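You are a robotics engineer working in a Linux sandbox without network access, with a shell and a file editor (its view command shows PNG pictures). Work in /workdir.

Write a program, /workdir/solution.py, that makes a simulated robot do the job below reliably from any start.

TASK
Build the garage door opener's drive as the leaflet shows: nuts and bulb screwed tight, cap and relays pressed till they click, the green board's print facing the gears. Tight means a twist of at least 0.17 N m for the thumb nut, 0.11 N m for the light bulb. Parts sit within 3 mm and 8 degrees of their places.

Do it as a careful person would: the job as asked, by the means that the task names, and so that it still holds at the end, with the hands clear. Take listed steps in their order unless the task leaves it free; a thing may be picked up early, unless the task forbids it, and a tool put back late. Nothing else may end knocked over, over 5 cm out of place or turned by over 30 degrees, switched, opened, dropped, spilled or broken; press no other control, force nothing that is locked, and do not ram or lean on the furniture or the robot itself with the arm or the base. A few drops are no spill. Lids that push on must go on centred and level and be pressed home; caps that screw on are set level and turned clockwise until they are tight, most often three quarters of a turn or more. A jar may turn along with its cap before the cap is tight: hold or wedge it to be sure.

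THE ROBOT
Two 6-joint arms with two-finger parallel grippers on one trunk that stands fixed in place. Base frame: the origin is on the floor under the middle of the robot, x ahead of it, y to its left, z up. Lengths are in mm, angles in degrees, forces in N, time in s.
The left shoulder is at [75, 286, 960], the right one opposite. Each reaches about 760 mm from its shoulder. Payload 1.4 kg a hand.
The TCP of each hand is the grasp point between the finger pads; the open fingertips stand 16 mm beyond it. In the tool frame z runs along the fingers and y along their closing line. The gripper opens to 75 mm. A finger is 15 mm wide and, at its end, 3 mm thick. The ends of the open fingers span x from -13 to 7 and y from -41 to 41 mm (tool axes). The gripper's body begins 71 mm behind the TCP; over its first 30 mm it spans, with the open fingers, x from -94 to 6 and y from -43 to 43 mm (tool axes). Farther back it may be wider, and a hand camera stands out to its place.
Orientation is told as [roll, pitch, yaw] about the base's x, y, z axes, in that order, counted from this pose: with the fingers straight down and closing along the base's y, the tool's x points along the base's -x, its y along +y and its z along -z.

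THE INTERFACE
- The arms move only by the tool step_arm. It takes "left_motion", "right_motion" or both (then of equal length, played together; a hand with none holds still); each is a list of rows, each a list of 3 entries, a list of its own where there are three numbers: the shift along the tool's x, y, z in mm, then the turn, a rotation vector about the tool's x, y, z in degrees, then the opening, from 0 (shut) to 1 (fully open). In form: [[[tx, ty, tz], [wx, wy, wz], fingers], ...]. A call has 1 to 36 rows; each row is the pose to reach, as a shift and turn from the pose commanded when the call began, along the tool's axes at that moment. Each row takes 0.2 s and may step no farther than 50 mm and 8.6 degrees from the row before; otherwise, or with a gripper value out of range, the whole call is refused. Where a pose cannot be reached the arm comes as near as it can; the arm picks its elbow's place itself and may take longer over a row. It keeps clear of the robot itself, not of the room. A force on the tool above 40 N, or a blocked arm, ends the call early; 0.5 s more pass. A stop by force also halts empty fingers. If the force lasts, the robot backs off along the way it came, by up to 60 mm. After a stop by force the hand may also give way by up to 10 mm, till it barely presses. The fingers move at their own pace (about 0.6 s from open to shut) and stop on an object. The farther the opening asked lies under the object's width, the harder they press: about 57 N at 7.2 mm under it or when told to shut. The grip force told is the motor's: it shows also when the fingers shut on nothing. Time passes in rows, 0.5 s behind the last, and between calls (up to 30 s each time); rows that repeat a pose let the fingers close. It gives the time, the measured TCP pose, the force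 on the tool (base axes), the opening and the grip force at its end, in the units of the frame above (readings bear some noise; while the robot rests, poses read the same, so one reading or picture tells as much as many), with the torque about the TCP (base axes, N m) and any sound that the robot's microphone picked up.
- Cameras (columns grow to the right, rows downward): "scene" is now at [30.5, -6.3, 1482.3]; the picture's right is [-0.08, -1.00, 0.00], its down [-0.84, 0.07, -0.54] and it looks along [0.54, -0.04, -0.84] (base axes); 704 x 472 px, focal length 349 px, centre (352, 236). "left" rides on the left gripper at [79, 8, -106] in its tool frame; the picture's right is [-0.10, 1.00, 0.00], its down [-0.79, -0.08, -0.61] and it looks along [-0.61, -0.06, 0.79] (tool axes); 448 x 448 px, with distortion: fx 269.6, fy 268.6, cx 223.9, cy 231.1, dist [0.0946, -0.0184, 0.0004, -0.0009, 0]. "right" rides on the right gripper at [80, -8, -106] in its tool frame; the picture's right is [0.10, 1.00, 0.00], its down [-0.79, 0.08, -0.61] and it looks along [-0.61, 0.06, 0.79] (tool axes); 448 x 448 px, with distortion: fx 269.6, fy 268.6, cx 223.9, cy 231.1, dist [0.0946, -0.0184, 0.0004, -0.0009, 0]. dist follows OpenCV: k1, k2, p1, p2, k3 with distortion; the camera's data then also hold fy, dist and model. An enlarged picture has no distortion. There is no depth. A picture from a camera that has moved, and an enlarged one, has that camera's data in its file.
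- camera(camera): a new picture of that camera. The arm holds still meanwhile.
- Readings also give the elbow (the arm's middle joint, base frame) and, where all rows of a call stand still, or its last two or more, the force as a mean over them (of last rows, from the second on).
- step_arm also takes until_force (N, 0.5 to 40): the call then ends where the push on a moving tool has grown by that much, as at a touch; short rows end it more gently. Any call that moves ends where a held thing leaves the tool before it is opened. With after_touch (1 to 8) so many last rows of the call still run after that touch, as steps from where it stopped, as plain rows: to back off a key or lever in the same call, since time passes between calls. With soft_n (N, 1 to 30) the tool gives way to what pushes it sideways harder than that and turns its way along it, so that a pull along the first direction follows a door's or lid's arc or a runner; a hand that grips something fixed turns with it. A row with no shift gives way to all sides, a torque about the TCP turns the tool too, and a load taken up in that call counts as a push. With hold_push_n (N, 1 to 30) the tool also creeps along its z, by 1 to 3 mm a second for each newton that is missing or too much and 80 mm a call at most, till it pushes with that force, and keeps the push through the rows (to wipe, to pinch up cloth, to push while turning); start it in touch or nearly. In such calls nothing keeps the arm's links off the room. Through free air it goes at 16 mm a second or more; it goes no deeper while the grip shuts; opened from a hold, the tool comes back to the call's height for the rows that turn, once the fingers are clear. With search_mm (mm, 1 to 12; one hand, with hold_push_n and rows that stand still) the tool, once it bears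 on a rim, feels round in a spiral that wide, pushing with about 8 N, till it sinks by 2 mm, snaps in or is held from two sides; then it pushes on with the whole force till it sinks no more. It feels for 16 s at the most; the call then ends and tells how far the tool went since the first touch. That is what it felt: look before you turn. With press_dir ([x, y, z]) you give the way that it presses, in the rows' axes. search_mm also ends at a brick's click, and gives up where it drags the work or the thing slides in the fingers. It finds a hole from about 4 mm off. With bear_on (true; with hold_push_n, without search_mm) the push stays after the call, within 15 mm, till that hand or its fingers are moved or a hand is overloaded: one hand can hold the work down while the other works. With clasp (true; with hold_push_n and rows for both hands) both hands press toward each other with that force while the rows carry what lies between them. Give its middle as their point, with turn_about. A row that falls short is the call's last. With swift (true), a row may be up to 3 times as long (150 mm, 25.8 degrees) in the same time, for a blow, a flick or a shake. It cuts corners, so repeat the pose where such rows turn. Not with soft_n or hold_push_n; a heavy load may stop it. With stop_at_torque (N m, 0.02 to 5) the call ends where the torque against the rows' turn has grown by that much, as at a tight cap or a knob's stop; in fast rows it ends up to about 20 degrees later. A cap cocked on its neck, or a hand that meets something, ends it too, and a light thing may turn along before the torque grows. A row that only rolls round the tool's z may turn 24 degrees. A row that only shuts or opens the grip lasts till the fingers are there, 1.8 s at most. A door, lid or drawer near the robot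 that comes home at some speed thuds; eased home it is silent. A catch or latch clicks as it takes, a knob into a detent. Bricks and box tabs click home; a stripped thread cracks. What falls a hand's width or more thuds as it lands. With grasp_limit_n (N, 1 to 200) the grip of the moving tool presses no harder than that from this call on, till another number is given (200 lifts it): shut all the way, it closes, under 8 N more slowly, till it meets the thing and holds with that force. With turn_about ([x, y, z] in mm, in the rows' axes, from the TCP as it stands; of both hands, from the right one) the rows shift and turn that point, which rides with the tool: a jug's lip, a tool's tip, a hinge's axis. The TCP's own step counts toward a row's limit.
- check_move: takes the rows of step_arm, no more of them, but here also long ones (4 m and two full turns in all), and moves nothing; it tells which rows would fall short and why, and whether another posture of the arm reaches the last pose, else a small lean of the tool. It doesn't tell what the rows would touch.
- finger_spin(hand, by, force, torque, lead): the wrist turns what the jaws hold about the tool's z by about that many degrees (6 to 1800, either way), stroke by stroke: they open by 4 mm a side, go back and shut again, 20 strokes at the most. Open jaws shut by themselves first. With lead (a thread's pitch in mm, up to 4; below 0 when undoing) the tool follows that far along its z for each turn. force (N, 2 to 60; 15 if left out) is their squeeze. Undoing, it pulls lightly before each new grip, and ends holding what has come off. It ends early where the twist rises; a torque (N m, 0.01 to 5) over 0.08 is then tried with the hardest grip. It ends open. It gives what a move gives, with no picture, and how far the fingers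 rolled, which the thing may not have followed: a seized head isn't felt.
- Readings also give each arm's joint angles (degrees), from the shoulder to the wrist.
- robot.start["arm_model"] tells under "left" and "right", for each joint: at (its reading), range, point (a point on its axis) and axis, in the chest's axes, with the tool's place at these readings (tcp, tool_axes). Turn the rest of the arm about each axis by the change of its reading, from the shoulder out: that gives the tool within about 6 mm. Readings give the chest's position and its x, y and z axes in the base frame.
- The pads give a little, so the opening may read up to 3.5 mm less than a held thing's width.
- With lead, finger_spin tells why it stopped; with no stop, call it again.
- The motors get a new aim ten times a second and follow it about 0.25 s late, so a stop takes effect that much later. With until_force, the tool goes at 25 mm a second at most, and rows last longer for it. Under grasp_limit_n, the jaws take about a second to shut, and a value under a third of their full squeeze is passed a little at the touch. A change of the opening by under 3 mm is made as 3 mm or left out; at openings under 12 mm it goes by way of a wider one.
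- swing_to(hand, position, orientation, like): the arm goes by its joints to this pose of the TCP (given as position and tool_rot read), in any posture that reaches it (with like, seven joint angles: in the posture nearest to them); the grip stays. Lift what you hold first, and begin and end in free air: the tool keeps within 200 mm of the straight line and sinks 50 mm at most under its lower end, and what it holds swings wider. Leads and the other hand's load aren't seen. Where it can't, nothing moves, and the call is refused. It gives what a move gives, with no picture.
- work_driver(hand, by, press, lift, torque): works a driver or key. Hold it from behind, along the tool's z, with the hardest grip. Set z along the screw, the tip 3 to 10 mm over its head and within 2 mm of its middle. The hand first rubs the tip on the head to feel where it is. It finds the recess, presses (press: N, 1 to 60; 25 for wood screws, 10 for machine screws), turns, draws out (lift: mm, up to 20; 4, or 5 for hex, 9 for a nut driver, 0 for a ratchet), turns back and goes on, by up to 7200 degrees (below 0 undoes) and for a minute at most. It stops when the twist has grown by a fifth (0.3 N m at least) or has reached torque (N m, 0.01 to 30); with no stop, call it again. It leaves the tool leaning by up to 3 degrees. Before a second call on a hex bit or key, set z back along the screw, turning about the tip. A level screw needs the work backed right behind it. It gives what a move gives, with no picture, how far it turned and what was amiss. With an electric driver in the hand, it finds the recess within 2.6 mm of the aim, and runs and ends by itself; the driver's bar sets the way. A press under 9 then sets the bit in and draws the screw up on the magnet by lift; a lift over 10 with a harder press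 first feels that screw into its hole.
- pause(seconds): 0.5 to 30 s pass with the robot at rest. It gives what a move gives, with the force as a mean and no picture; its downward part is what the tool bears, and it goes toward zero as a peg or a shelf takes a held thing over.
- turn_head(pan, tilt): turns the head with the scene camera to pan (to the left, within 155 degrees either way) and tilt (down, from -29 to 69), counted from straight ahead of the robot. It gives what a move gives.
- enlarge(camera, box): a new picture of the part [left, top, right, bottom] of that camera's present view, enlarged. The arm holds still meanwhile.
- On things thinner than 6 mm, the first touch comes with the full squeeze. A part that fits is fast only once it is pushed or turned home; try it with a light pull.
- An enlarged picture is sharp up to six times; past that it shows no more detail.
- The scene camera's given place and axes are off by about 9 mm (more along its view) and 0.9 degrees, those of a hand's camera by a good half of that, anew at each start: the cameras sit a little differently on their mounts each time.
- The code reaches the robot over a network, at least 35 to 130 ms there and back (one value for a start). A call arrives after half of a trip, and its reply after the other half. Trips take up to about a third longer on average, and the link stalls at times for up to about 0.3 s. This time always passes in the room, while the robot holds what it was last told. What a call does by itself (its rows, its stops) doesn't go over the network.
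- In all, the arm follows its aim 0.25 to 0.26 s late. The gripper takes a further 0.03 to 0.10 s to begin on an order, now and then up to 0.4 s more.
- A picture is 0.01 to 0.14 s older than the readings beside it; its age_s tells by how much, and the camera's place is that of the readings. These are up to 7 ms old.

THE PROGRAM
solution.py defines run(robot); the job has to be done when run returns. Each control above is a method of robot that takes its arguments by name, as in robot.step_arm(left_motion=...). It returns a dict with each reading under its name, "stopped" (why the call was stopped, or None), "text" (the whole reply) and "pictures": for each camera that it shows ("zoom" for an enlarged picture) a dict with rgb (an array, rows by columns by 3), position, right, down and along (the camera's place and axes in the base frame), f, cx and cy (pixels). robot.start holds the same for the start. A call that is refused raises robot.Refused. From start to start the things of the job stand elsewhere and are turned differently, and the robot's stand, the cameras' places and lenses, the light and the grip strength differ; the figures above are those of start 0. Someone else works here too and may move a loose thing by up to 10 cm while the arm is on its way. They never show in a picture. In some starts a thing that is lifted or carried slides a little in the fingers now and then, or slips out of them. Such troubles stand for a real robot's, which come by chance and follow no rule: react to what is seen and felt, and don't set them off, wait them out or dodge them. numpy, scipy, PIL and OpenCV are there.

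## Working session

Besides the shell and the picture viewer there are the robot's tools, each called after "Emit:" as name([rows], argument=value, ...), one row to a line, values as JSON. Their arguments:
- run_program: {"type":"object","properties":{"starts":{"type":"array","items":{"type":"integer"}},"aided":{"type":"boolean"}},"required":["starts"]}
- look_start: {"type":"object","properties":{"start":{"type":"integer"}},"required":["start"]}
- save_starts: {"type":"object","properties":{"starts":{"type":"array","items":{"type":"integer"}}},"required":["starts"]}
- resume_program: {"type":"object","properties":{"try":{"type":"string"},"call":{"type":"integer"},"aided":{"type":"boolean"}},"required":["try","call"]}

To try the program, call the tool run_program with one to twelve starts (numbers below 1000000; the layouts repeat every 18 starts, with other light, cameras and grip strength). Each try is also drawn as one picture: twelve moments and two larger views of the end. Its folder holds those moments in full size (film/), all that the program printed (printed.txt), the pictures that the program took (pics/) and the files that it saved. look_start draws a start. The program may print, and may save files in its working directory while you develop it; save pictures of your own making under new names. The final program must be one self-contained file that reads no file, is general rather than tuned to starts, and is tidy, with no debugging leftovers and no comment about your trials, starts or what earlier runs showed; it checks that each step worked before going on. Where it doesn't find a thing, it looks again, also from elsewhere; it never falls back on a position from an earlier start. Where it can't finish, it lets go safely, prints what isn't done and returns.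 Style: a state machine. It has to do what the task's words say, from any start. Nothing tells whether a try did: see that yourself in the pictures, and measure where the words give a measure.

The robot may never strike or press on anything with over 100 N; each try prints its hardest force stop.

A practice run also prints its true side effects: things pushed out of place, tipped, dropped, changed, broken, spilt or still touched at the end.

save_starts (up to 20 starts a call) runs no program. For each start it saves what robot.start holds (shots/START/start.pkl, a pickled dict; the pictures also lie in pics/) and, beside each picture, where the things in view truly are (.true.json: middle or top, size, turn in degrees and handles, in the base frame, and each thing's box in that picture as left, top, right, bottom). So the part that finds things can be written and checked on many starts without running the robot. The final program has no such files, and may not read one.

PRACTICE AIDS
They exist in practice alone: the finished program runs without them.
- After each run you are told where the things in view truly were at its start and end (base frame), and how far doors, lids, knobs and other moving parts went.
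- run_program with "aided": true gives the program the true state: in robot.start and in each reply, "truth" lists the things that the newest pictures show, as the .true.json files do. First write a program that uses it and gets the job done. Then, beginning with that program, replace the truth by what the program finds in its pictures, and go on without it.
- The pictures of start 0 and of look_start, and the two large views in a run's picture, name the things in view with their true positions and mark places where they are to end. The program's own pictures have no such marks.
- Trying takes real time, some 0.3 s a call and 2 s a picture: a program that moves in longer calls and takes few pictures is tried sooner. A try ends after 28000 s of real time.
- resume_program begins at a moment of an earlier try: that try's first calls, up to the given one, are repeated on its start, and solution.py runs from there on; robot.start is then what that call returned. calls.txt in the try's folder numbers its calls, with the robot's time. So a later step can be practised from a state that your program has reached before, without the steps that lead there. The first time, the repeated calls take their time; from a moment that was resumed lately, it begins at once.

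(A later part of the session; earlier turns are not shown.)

```bash
cd /workdir/dev; for f in load.py prog.py dbg.py sub.py fake.py plans.py obs.py mont.py; do echo "#### $f"; cat $f; done; echo; cat ../solution.py
```

```text
#### load.py
import collections,scipy.spatial.distance,itertools,enum,functools,numpy as np,cv2,json,glob,pickle,sys,os,time
from PIL import Image,ImageDraw
sys.path.insert(0,'/workdir/dev')
from mont import mont
np.set_printoptions(precision=2,suppress=True,linewidth=200)
for _f in sorted(glob.glob('/workdir/src/[a-y]_*.py')): exec(compile(open(_f).read(),_f,'exec'))
def loadpic(f):
    d=json.load(open(f[:-4]+'.json')); d['rgb']=np.array(Image.open(f).convert('RGB')); return d
def draw(view,items,scale=2,text='',im=None):
    im=cv2.resize(view.rgb,None,fx=scale,fy=scale,interpolation=cv2.INTER_CUBIC)
    for k,(sh,X) in enumerate(items):
        _,uv,n,w=seen_edges(sh,X,view,[it for j,it in enumerate(items) if j!=k],most=5000)
        for u in uv: cv2.circle(im,tuple(np.rint(((u+.5)*scale-.5)*8).astype(int)),5,[(255,0,255),(0,255,0),(0,200,255)][min(k,1) if k<2 else 1+k%2],-1,cv2.LINE_AA,3)
    cv2.putText(im,text,(3,14),0,.5,(255,255,0),1,cv2.LINE_AA)
    return im
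def debug(*a): pass
debug_found=debug_follow=debug_sight=debug_bearings=debug_state=debug
#### prog.py
import collections,scipy.spatial.distance,itertools,enum,functools,numpy as np,cv2,glob,pickle,time,os
np.set_printoptions(precision=2,suppress=True,linewidth=200)
for _f in sorted(glob.glob('/workdir/src/[a-y]_*.py')): exec(compile(open(_f).read(),_f,'exec'))
exec(compile(open('/workdir/dev/dbg.py').read(),'/workdir/dev/dbg.py','exec'))
#### dbg.py
# debugging hooks (development only)
_log=open('log.txt','a',buffering=1); _n=[0]; _print=print; _job=[None]
def fmt(x):
    if isinstance(x,np.ndarray): return '['+' '.join(f'{a:.1f}' if abs(x).max()>1.001 else f'{a:.2f}' for a in x.ravel())+']'
    return f'{x:.2f}' if isinstance(x,(float,np.floating)) else str(x)
def debug(*a): _log.write('   '+' '.join(map(fmt,a))+'\n')
def print(*a): debug('!!',*a); _print(*map(fmt,a))
def debug_state(job,state):
    _job[0]=job; _log.write(f"{state.name} {job.step.name if job.step else ''} t={max(h.reply['clock'] for h in job.hands):.0f} call={getattr(job.world.robot,'n',0)} cpu={time.process_time():.0f}\n")
    if state.name in('NEXT','INSPECT','CARRY','SCREW'): save_state(job,state)
def overlay(view,shape,X,others=()):
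    im=view.rgb.copy(); _,uv,n,w=seen_edges(shape,X,view,others,most=3000)
    for u in uv: cv2.circle(im,tuple(np.rint(u*8).astype(int)),5,(255,0,255),-1,cv2.LINE_AA,3)
    return im
def snap(tag,view,im,data):
    _n[0]+=1; os.makedirs('dbg',exist_ok=True); cv2.putText(im,f'{_n[0]} {tag}',(3,14),0,.5,(0,255,255),1,cv2.LINE_AA)
    cv2.imwrite(f'dbg/{_n[0]:03d}.jpg',im[...,::-1]); pickle.dump(dict(tag=tag,pic=getattr(_job[0].world.robot,'npic',0),T=view.T,**data),open(f'dbg/{_n[0]:03d}.pkl','wb')); return _n[0]
def debug_sight(hand,kind,view,match,X):
    n=snap(f'{kind.name} {match.score:.2f}',view,overlay(view,kind.shape,match.X,hand.in_the_way()),dict(kind=kind.name,X=match.X,X0=X,tool=hand.tool,gap=hand.gap,score=match.score,held=hand.held is not None))
    debug(f'#{n} sight',hand.side[0],match.score,int(match.count),apply(match.X,kind.middle)-apply(X,kind.middle),'turn',round(float(angle(match.X[:3,2],X[:3,2])),1))
def debug_bearings(hand,view,match,d):
    n=snap(f'chassis {match.score:.2f}',view,overlay(view,CHASSIS,match.X,hand.in_the_way()),dict(X=match.X,q=hand.q,tool=hand.tool,gap=hand.gap))
    debug(f'#{n} bearings',hand.side[0],match.score,int(match.count),d)
class Counted:
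    def __init__(s,robot,n=0): s.r=robot; s.n=n; s.npic=0; s.start=robot.start; s.Refused=robot.Refused
    def __getattr__(s,k):
        f=getattr(s.r,k)
        def g(**a):
            s.n+=1; r=f(**a)
            if k in('enlarge','camera'): s.npic=s.n
            extra=[l for l in r['text'].splitlines() if not l.startswith(('clock','left','right','chest','head pan'))] if k in('step_arm','swing_to','finger_spin') else []
            if extra: debug('TEXT',' / '.join(extra)[:300])
            return r
        return g
class _P(pickle.Pickler):
    def persistent_id(s,o):
        if isinstance(o,Counted): return 'robot'
        if isinstance(o,Kind): return ('k',KINDS.index(o))
        if isinstance(o,Step): return ('s',STEPS.index(o))
        if isinstance(o,Plan): return 'plan'
        if isinstance(o,Shape):
            for i,k in enumerate(KINDS):
                if k.shape is o: return ('h',i)
            if o is CHASSIS: return 'chassis'
def save_state(job,state):
    os.makedirs('st',exist_ok=True)
    cam=job.world.camera; cam.fields={}; cam.soft=None
    with open(f'st/{job.world.robot.n}.pkl','wb') as f: _P(f).dump((job.__dict__,state.name))
def load_state(robot,path):
    class U(pickle.Unpickler):
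        def persistent_load(s,p):
            if p=='robot': return robot
            if p=='plan': return None
            if p=='chassis': return CHASSIS
            return {'k':lambda i:KINDS[i],'s':lambda i:STEPS[i],'h':lambda i:KINDS[i].shape}[p[0]](p[1])
    d,state=U(open(path,'rb')).load(); job=Job.__new__(Job); job.__dict__.update(d); robot.n=int(os.path.basename(path)[:-4])
    if job.step: job.plan=Plan(job.world,job.hands,job.step)
    return job,State[state]
def debug_found(kind,found):
    m=max([f[0] for f in found],default=0)
    if m<.85 or getattr(_job[0],'step',None): debug('found',kind.name,np.array([f[0] for f in found]+[0]),*([max(found,key=lambda f:f[0])[1][:3,3]] if found else []))
def debug_follow(hand,q):
    if abs(hand.q-q).max()>1: debug('lag',hand.side[0],hand.q-q)
#### sub.py
def sub(f,a,b):
    f='/workdir/src/'+f; s=open(f).read(); assert s.count(a)==1,(f,s.count(a),a); open(f,'w').write(s.replace(a,b))
def between(f,a,b,new):
    f='/workdir/src/'+f; s=open(f).read(); assert s.count(a)==1,(f,s.count(a),a); i=s.index(a); j=s.index(b,i) if b else len(s); open(f,'w').write(s[:i]+new+s[j:])
#### fake.py
from parts import *
class Fake:
    def __init__(s,run):
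        P=[loadpic(f) for f in sorted(glob.glob(f'/workdir/runs/{run}/pics/*.png')) if ('scene' in f or 'zoom' in f) and '000_' not in f]
        s.base=[p for p in P if p['rgb'].shape[1]==704 and p['cx']==352 and p['cy']==236][0]
        s.P=sorted([p for p in P if p['rgb'].shape[1]==704],key=lambda p:p['f'])
    def turn_head(s,**k): pass
    def camera(s,camera): return {'pictures':{'scene':s.base}}
    def enlarge(s,camera,box):
        k=704/(box[2]-box[0]); f=s.base['f']*k; c=(np.array([352,236])-box[:2])*k; out=np.zeros((472,704,3),np.uint8)
        for p in s.P:
            a=f/p['f']; im=p['rgb'] if a>.8 else cv2.GaussianBlur(p['rgb'],(0,0),.35/a)
            M=np.array([[a,0,c[0]-.5-a*(p['cx']-.5)],[0,a,c[1]-.5-a*(p['cy']-.5)]])
            m=cv2.warpAffine(np.ones((472,704),np.uint8),M,(704,472),flags=cv2.INTER_NEAREST); m=cv2.erode(m,np.ones((5,5)))>0
            out[m]=cv2.warpAffine(im,M,(704,472),flags=cv2.INTER_CUBIC,borderMode=cv2.BORDER_REPLICATE)[m]
        return {'pictures':{'zoom':{**s.base,'rgb':out,'f':f,'cx':c[0],'cy':c[1]}}}
NAMES={'bushing':'flanged bushing','shaft':'drive shaft','sprocket':'chain sprocket','spacer':'long spacer','plate':'bearing plate','cap':'shaft cap','board':'logic board','capacitor':'start capacitor','relay':'motor relay','bulb':'light bulb'}
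def report(W,s,quiet=True):
    T=truth(s%18); ch=[t for t in T if t['name']=='opener chassis'][0]; C=pose(turns(2,ch['yaw']),ch['centre'][:2]+[740]); fix=C@inv(W.chassis.X); out=[]
    for th in W.loose:
        c=apply(fix@th.X,th.kind.middle); L=[t for t in T if t['name']==NAMES.get(th.kind.name,th.kind.name)]; tilt=angle(th.X[:3,2],EZ)
        t=min(L,key=lambda t:norm(c-t['centre']),default=None)
        if t is None or norm(c-t['centre'])>30: out.append(f'{th.kind.name}? {c.round()} t{tilt:.0f}'); continue
        d=c-t['centre']; dt=tilt-t.get('tilt',0)
        if not quiet or norm(d)>6 or abs(dt)>8: out.append(f'{th.kind.name} d{d.round()} t{tilt:.0f}/{t.get("tilt",0)}')
    print(s,len(W.loose),'chassis',difference(W.chassis.X,C).round(1)[[0,1,2,5]],'; '.join(out))
def show(W,views):
    return [draw(v,[(t.shape,t.X) for t in W.things()],1) for v in views]
if __name__=='__main__':
    ims=[]
    for run in sys.argv[1:]:
        t=time.process_time(); W=World(Fake(run)); W.turn_head(0,57); ok=W.find_fixtures(); t1=time.process_time()
        W.find_parts({k:k.count for k in KINDS}); print(ok,W.leaflet is not None,round(t1-t,1),round(time.process_time()-t1,1),end=' '); report(W,int(run.split('start')[1]))
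        ims+=show(W,[W.look_over(*z) for z in W.ZONES.values()])
    mont(ims,"/tmp/a%s.png"%sys.argv[1][-1],2,1)
#### plans.py
from fake import *
class R: pass
def hands(s):
    r=R(); r.start=pickle.load(open(f'/workdir/shots/{s}/start.pkl','rb')); return [Hand(r,'left'),Hand(r,'right')]
def world(run):
    f=f'/tmp/W_{run}.pkl'; W=World(Fake(run)); W.turn_head(0,57); W.find_fixtures()
    if os.path.exists(f): W.loose=[Thing(KINDS[k].shape,X,KINDS[k]) for k,X in pickle.load(open(f,'rb'))]
    else: W.find_parts({k:k.count for k in KINDS}); pickle.dump([(KINDS.index(t.kind),t.X) for t in W.loose],open(f,'wb')); report(W,int(run.split('start')[1]))
    return W
if __name__=='__main__':
  for run in sys.argv[1:]:
    W=world(run); H=hands(int(run.split('start')[1])%18); out=[]; t=time.process_time()
    for st in STEPS:
        P=Plan(W,H,st); c=[(P.pick(t,H),t) for t in W.loose if t.kind is st.kind]
        if c:
            p,th=min(c,key=lambda a:a[0].cost); W.loose.remove(th)
            if p.cost<NEVER: out.append(f"{st.name[-7:]}:{p.hand.side[0]}{P.grips.lean[p.family]}{'' if P.seating[p.hand][p.family]<NEVER else 'H'}={p.cost:.0f}")
            else: out.append(f"{st.name}:NEVER(seat {P.seating[H[0]].min():.0f},{P.seating[H[1]].min():.0f} pick {[int(P.pick_costs(h,th)[0].min()) for h in H]})")
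        W.placed[st]=Thing(st.kind.shape,W.seat(st),st.kind)
    print(run,round(time.process_time()-t),' '.join(out))
#### obs.py
from load import *
def records(run,pred=lambda d:'kind' in d):
    r=f'/workdir/runs/{run}'; calls=[int(l.split()[0]) for l in open(r+'/calls.txt') if 'enlarge' in l]; P=sorted(glob.glob(r+'/pics/*_zoom.png'),key=lambda p:int(os.path.basename(p).split('_')[0]))
    pic=dict(zip(calls[::-1],P[::-1])); out=[]
    for f in sorted(glob.glob(r+'/dbg/*.pkl')):
        d=pickle.load(open(f,'rb'))
        if pred(d): d['f']=f; d['n']=int(os.path.basename(f)[:-4]); d['png']=pic.get(d['pic']); d['run']=run; out.append(d)
    return out
def view_of(d):
    if 'jpg' in d: p=dict(d['cam'],rgb=cv2.imdecode(d['jpg'],1))
    else: p=loadpic(d['png'])
    v=View(p,steady=d.get('steady',False)); v.T=d['T']; return v
KIND={k.name:k for k in KINDS}
#### mont.py
import sys,glob
from PIL import Image,ImageDraw
def mont(files,out,cols=3,scale=1):
    ims=[Image.open(f).convert('RGB') if isinstance(f,str) else Image.fromarray(f) for f in files]
    ims=[i.resize((int(i.width*scale),int(i.height*scale)),Image.LANCZOS) for i in ims]
    w=max(i.width for i in ims); h=max(i.height for i in ims)
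    W=Image.new('RGB',(w*min(cols,len(ims)),h*((len(ims)+cols-1)//cols)))
    for k,i in enumerate(ims):
        if isinstance(files[k],str): ImageDraw.Draw(i).text((3,3),files[k].split('/')[-1],fill=(255,255,0))
        W.paste(i,((k%cols)*w,(k//cols)*h))
    W.save(out)
if __name__=='__main__':
    mont(sys.argv[4:],sys.argv[1],int(sys.argv[2]),float(sys.argv[3]))

import sys
sys.path.insert(0,'/workdir/dev')
from prog import *
def run(robot):
    R=Counted(robot); job=Job(R); import prog; prog.print=debug; prog._job[0]=job
    job.survey(); W=job.world; pic=dict(position=W.camera.T[:3,3],right=W.camera.T[:3,0],down=W.camera.T[:3,1],along=W.camera.T[:3,2],f=W.camera.f,cx=352,cy=236)
    def tile(P,w):
        d=np.array(P)-pic['position']; z=d@pic['along']; u,v=d@pic['right']/z*pic['f']+pic['cx'],d@pic['down']/z*pic['f']+pic['cy']
        a=max(w/2/z*pic['f'],58.7); b=a*472/704; u=np.clip(u,a,704-a); v=np.clip(v,b,472-b)
        R.enlarge(camera='scene',box=[round(u-a),round(v-b),round(u+a),round(v+b)])
    C=W.chassis.middle
    for sg in(1,-1):
        for x in(410,610): tile((x,C[1]+sg*300,760),330)
    job.calibrate()
    for hand,sg in zip(job.hands,(1,-1)):
        for part in sorted([t for t in W.loose if (t.middle[1]-C[1])*sg>0],key=lambda t:t.middle[0]):
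            kind=part.kind; mid=apply(part.X,kind.middle); b=heading(mid-hand.linkage.base)
            others=[(t.shape,t.X) for t in W.things(part) if t not in W.trays]
            for leans,bs in(((10,20,30),(30,15,0)),((50,40,30,20),(-30,-15,0))):
                done=False
                for lean in leans:
                    for db in bs:
                        for up in (15,35,55):
                            T=shifted(pose(aim(b+db,lean),mid),(kind.height/2*abs(part.X[2,2])+up+10)*EZ-25*level(b+db))
                            if not done and hand.linkage.slack(hand.joints(T))>5 and W.clearance(T[None],hand.spheres())[0]>14:
                                try:
                                    job.travel(hand,T); done=True
                                    m=hand.sight(kind,part.X,others,6,6)
                                except Trouble as e: debug(e)
        job.park(hand)
```

```bash
cd /workdir; ls runs; ls runs/010_start8 runs/010_start8/film | head -40; cat runs/010_start8/log.txt | cut -c1-170 | head -120
```

```text
002_start1
003_start0
004_start0
005_start0
005_start1
005_start2
005_start3
006_start0
006_start2
006_start4
006_start9
007_start0
008_start0
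008_start1
008_start2
008_start3
008_start4
008_start5
008_start6
008_start7
008_start8
009_start3
009_start6
010_start3
010_start8
011_start10
011_start11
011_start12
011_start13
011_start14
011_start15
011_start16
011_start17
011_start9
runs/010_start8:
calls.txt
dbg
film
film.png
log.txt
pics
printed.txt
solution.py

runs/010_start8/film:
00_0s.png
01_16s.png
02_33s.png
03_55s.png
04_76s.png
05_89s.png
06_105s.png
07_119s.png
08_143s.png
09_176s.png
10_200s.png
11_224s.png
SURVEY  t=0 call=0 cpu=0
CALIBRATE  t=2 call=24 cpu=22
   !! left fingers 0.86 [-3.7 0.8 7.2 -0.1 0.4 0.1]
   #1 bearings l 0.79 1004 [10.1 -9.3 5.4 0.0 -1.7 -0.3]
   #2 bearings l 0.79 1019 [-0.5 -0.4 -1.1 -0.1 -0.0 -0.1]
   #3 bearings l 0.79 1054 [-1.7 -2.2 1.0 0.0 0.2 -0.1]
   #4 bearings l 0.70 461 [0.9 0.7 -1.8 0.2 0.3 -0.7]
   !! right fingers 0.89 [5.3 -2.2 -2.3 0.7 -0.2 -0.3]
   #5 bearings r 0.77 991 [9.4 -9.2 2.5 -1.3 0.6 0.1]
   #6 bearings r 0.71 991 [-0.93 0.75 0.74 0.51 0.15 0.22]
   #7 bearings r 0.76 1006 [-0.30 0.66 -0.07 -0.35 0.07 -0.04]
   #8 bearings r 0.78 764 [-0.9 0.5 -1.2 -0.1 0.1 0.4]
NEXT  t=66 call=46 cpu=23
LOCATE lower bushing t=66 call=46 cpu=24
APPROACH lower bushing t=66 call=46 cpu=25
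   #9 sight l 0.55 173 [-2.3 -1.1 -1.5] turn 0.70
   #10 sight l 0.58 182 [-0.13 -0.22 0.26] turn 2.40
GRASP lower bushing t=76 call=51 cpu=27
   closed 24.10 26.00 [0.5 -0.3 -1.4 -0.2 -0.0 0.3]
INSPECT lower bushing t=82 call=55 cpu=27
   #11 sight l 0.58 155 [2.7 -0.2 -0.9] turn 2.20
   seat cost 6.69 0.00 held [2.7 -0.6 24.2] [-0.33 0.03 -0.94]
CARRY lower bushing t=82 call=56 cpu=27
   #12 bearings l 0.78 720 [1.4 2.9 -0.0 0.2 -0.1 0.2]
   #13 sight l 0.52 155 [-0.05 0.12 0.10] turn 0.10
   #14 sight l 0.57 155 [-0.04 0.14 0.10] turn 0.40
INSERT lower bushing t=87 call=60 cpu=27
   #15 bearings l 0.74 582 [-0.42 -0.25 -0.16 -0.03 0.00 -0.08]
   aligned [-0.2 -0.2 4.9]
   lowered [-0.3 -1.1 -5.8]
   down [0.6 0.5 6.0]
   down 3 [-0.3 -0.5 6.0]
   down 6 [-0.8 -0.3 5.5]
RELEASE lower bushing t=97 call=68 cpu=27
VERIFY lower bushing t=101 call=71 cpu=27
   #16 bearings l 0.73 763 [-0.10 -0.29 -0.67 0.01 0.03 0.10]
   #17 sight l 0.64 114 [0.48 0.75 0.91] turn 2.00
   verify 0.64 [-1.1 0.4 0.9] 1.97
NEXT lower bushing t=102 call=74 cpu=28
LOCATE shaft t=102 call=74 cpu=29
APPROACH shaft t=102 call=74 cpu=29
   #18 sight l 0.74 196 [-9.2 2.0 3.0] turn 5.80
   #19 sight l 0.72 194 [-1.5 1.4 -1.6] turn 1.70
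GRASP shaft t=112 call=79 cpu=31
   closed 11.20 11.50 [0.2 1.3 -2.4 -0.1 0.5 0.6]
INSPECT shaft t=119 call=84 cpu=31
   #20 sight l 0.61 183 [1.3 -0.7 4.5] turn 2.60
   seat cost 0.85 0.00 held [35.7 -0.3 72.5] [-0.53 0.01 -0.85]
CARRY shaft t=119 call=85 cpu=31
   #21 bearings l 0.76 778 [-0.58 0.20 1.00 0.01 -0.07 -0.06]
   #22 sight l 0.57 181 [-0.0 1.0 0.1] turn 1.80
INSERT shaft t=123 call=88 cpu=31
   #23 bearings l 0.75 805 [0.19 0.82 -0.17 0.06 0.01 0.10]
   aligned [-0.7 1.9 -2.9]
   lowered [-0.8 1.8 -7.0]
   down [-0.3 1.6 8.3]
   down 3 [-0.1 2.3 8.1]
   down 6 [-0.3 2.6 7.7]
RELEASE shaft t=134 call=97 cpu=31
VERIFY shaft t=138 call=100 cpu=31
   #24 bearings l 0.71 912 [-0.2 -1.3 -0.5 -0.0 0.1 -0.2]
   #25 sight l 0.68 179 [-0.1 3.1 4.5] turn 2.30
   verify 0.68 [-1.1 0.0 4.5] 2.26
NEXT shaft t=139 call=103 cpu=32
LOCATE limit gear t=139 call=103 cpu=33
APPROACH limit gear t=139 call=103 cpu=34
   #26 sight l 0.58 176 [-2.9 3.9 -1.7] turn 1.50
   #27 sight l 0.50 176 [0.2 -1.3 -1.0] turn 3.00
GRASP limit gear t=153 call=108 cpu=36
   closed 15.70 16.60 [0.2 0.5 -2.0 0.0 -0.5 0.4]
INSPECT limit gear t=160 call=113 cpu=36
   #28 sight l 0.56 142 [0.02 0.93 0.33] turn 2.30
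   seat cost 0.38 0.00 held [7.1 -0.4 27.8] [-0.36 0.03 -0.93]
CARRY limit gear t=160 call=114 cpu=37
   #29 bearings l 0.79 766 [0.53 0.93 0.15 0.04 0.01 0.25]
   #30 sight l 0.57 142 [-0.02 0.11 0.09] turn 0.30
INSERT limit gear t=167 call=117 cpu=37
   #31 bearings l 0.78 654 [-0.9 -1.1 0.0 0.1 -0.0 -0.1]
   aligned [-0.1 -0.4 2.7]
   lowered [0.2 -0.4 -5.9]
   down [0.41 0.13 0.27]
RELEASE limit gear t=175 call=124 cpu=37
VERIFY limit gear t=179 call=127 cpu=37
   #32 bearings l 0.76 858 [-0.36 0.04 -0.37 -0.09 -0.03 -0.06]
   #33 sight l 0.57 168 [-0.06 -0.30 0.29] turn 1.10
   verify 0.57 [0.26 -0.24 0.29] 1.08
NEXT limit gear t=180 call=130 cpu=37
LOCATE drive gear t=180 call=130 cpu=38
APPROACH drive gear t=180 call=130 cpu=39
   #34 sight l 0.59 353 [-1.0 2.8 -0.0] turn 0.40
   #35 sight l 0.62 333 [-0.10 -0.20 -0.77] turn 0.10
GRASP drive gear t=189 call=135 cpu=41
   closed 24.80 25 [-0.3 0.0 -1.3 -0.1 0.2 0.2]
INSPECT drive gear t=196 call=139 cpu=41
   #36 sight l 0.61 317 [0.2 -1.2 0.0] turn 0.10
   seat cost 0.74 0.00 held [11.1 0.1 31.4] [-0.50 -0.00 -0.87]
CARRY drive gear t=196 call=140 cpu=41
   #37 bearings l 0.79 909 [0.21 0.35 -0.33 0.07 0.00 -0.01]
   #38 sight l 0.65 282 [0.03 -0.05 -0.06] turn 0.00
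INSERT drive gear t=200 call=143 cpu=41
   #39 bearings l 0.75 835 [-1.8 -1.6 -0.2 -0.0 -0.1 -0.2]
   aligned [-0.3 -0.7 6.7]
   lowered [0.4 -0.0 -5.7]
   down [0.5 -1.7 5.3]
   down 3 [0.1 -1.8 5.3]
   down 6 [-0.3 -1.1 4.7]
RELEASE drive gear t=212 call=151 cpu=42
VERIFY drive gear t=217 call=154 cpu=42
   #40 bearings l 0.72 904 [0.5 1.1 0.0 -0.0 0.0 0.1]
   #41 sight l 0.48 296 [0.0 -0.1 6.3] turn 0.20
   verify 0.48 [0.1 0.0 6.3] 0.15
NEXT drive gear t=218 call=157 cpu=42
FINISH drive gear t=218 call=157 cpu=42
   !! not done: first spacer, second spacer, plate, upper bushing, first thumb nut, second thumb nut, sprocket, cap, board, capacitor, first relay, second relay, bulb
```

View /workdir/start0/pics/000_scene.png

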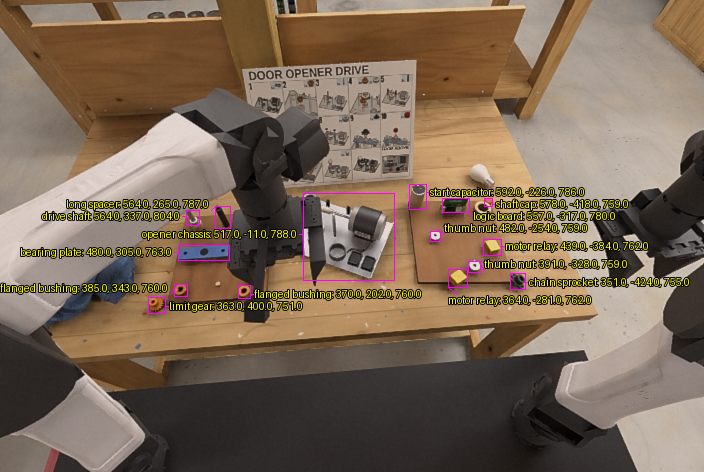

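```bash
cd /workdir; ls runs/002_start1/pics runs/003_start0/pics runs/004_start0/pics | head -60; tail -5 runs/010_start8/calls.txt | cut -c1-300; ls /tmp/*.png | head -50
```

```text
runs/002_start1/pics:
000_left.json
000_left.png
000_right.json
000_right.png
000_scene.json
000_scene.png

runs/003_start0/pics:
000_left.json
000_left.png
000_right.json
000_right.png
000_scene.json
000_scene.png
002_scene.json
002_scene.png
003_zoom.json
003_zoom.png
004_zoom.json
004_zoom.png
005_zoom.json
005_zoom.png
006_zoom.json
006_zoom.png
007_zoom.json
007_zoom.png
008_zoom.json
008_zoom.png
009_zoom.json
009_zoom.png
010_zoom.json
010_zoom.png
011_zoom.json
011_zoom.png
012_zoom.json
012_zoom.png

runs/004_start0/pics:
000_left.json
000_left.png
000_right.json
000_right.png
000_scene.json
000_scene.png
002_left.json
002_left.png
003_zoom.json
003_zoom.png
004_zoom.json
004_zoom.png
006_left.json
006_left.png
007_zoom.json
007_zoom.png
008_zoom.json
008_zoom.png
010_left.json
010_left.png
011_zoom.json
154 216.8 s step_arm
155 217.8 s step_arm
156 217.9 s enlarge
157 218.2 s enlarge
158 223.5 s step_arm
/tmp/a.png
/tmp/a1.png
/tmp/a3.png
/tmp/b.png
/tmp/m.png
/tmp/m0.png
/tmp/m1.png
```

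```bash
cd /workdir/dev; python mont.py /tmp/a.png 2 1 ../runs/003_start0/pics/00[3-6]_zoom.png
```

```text
(no output)
```

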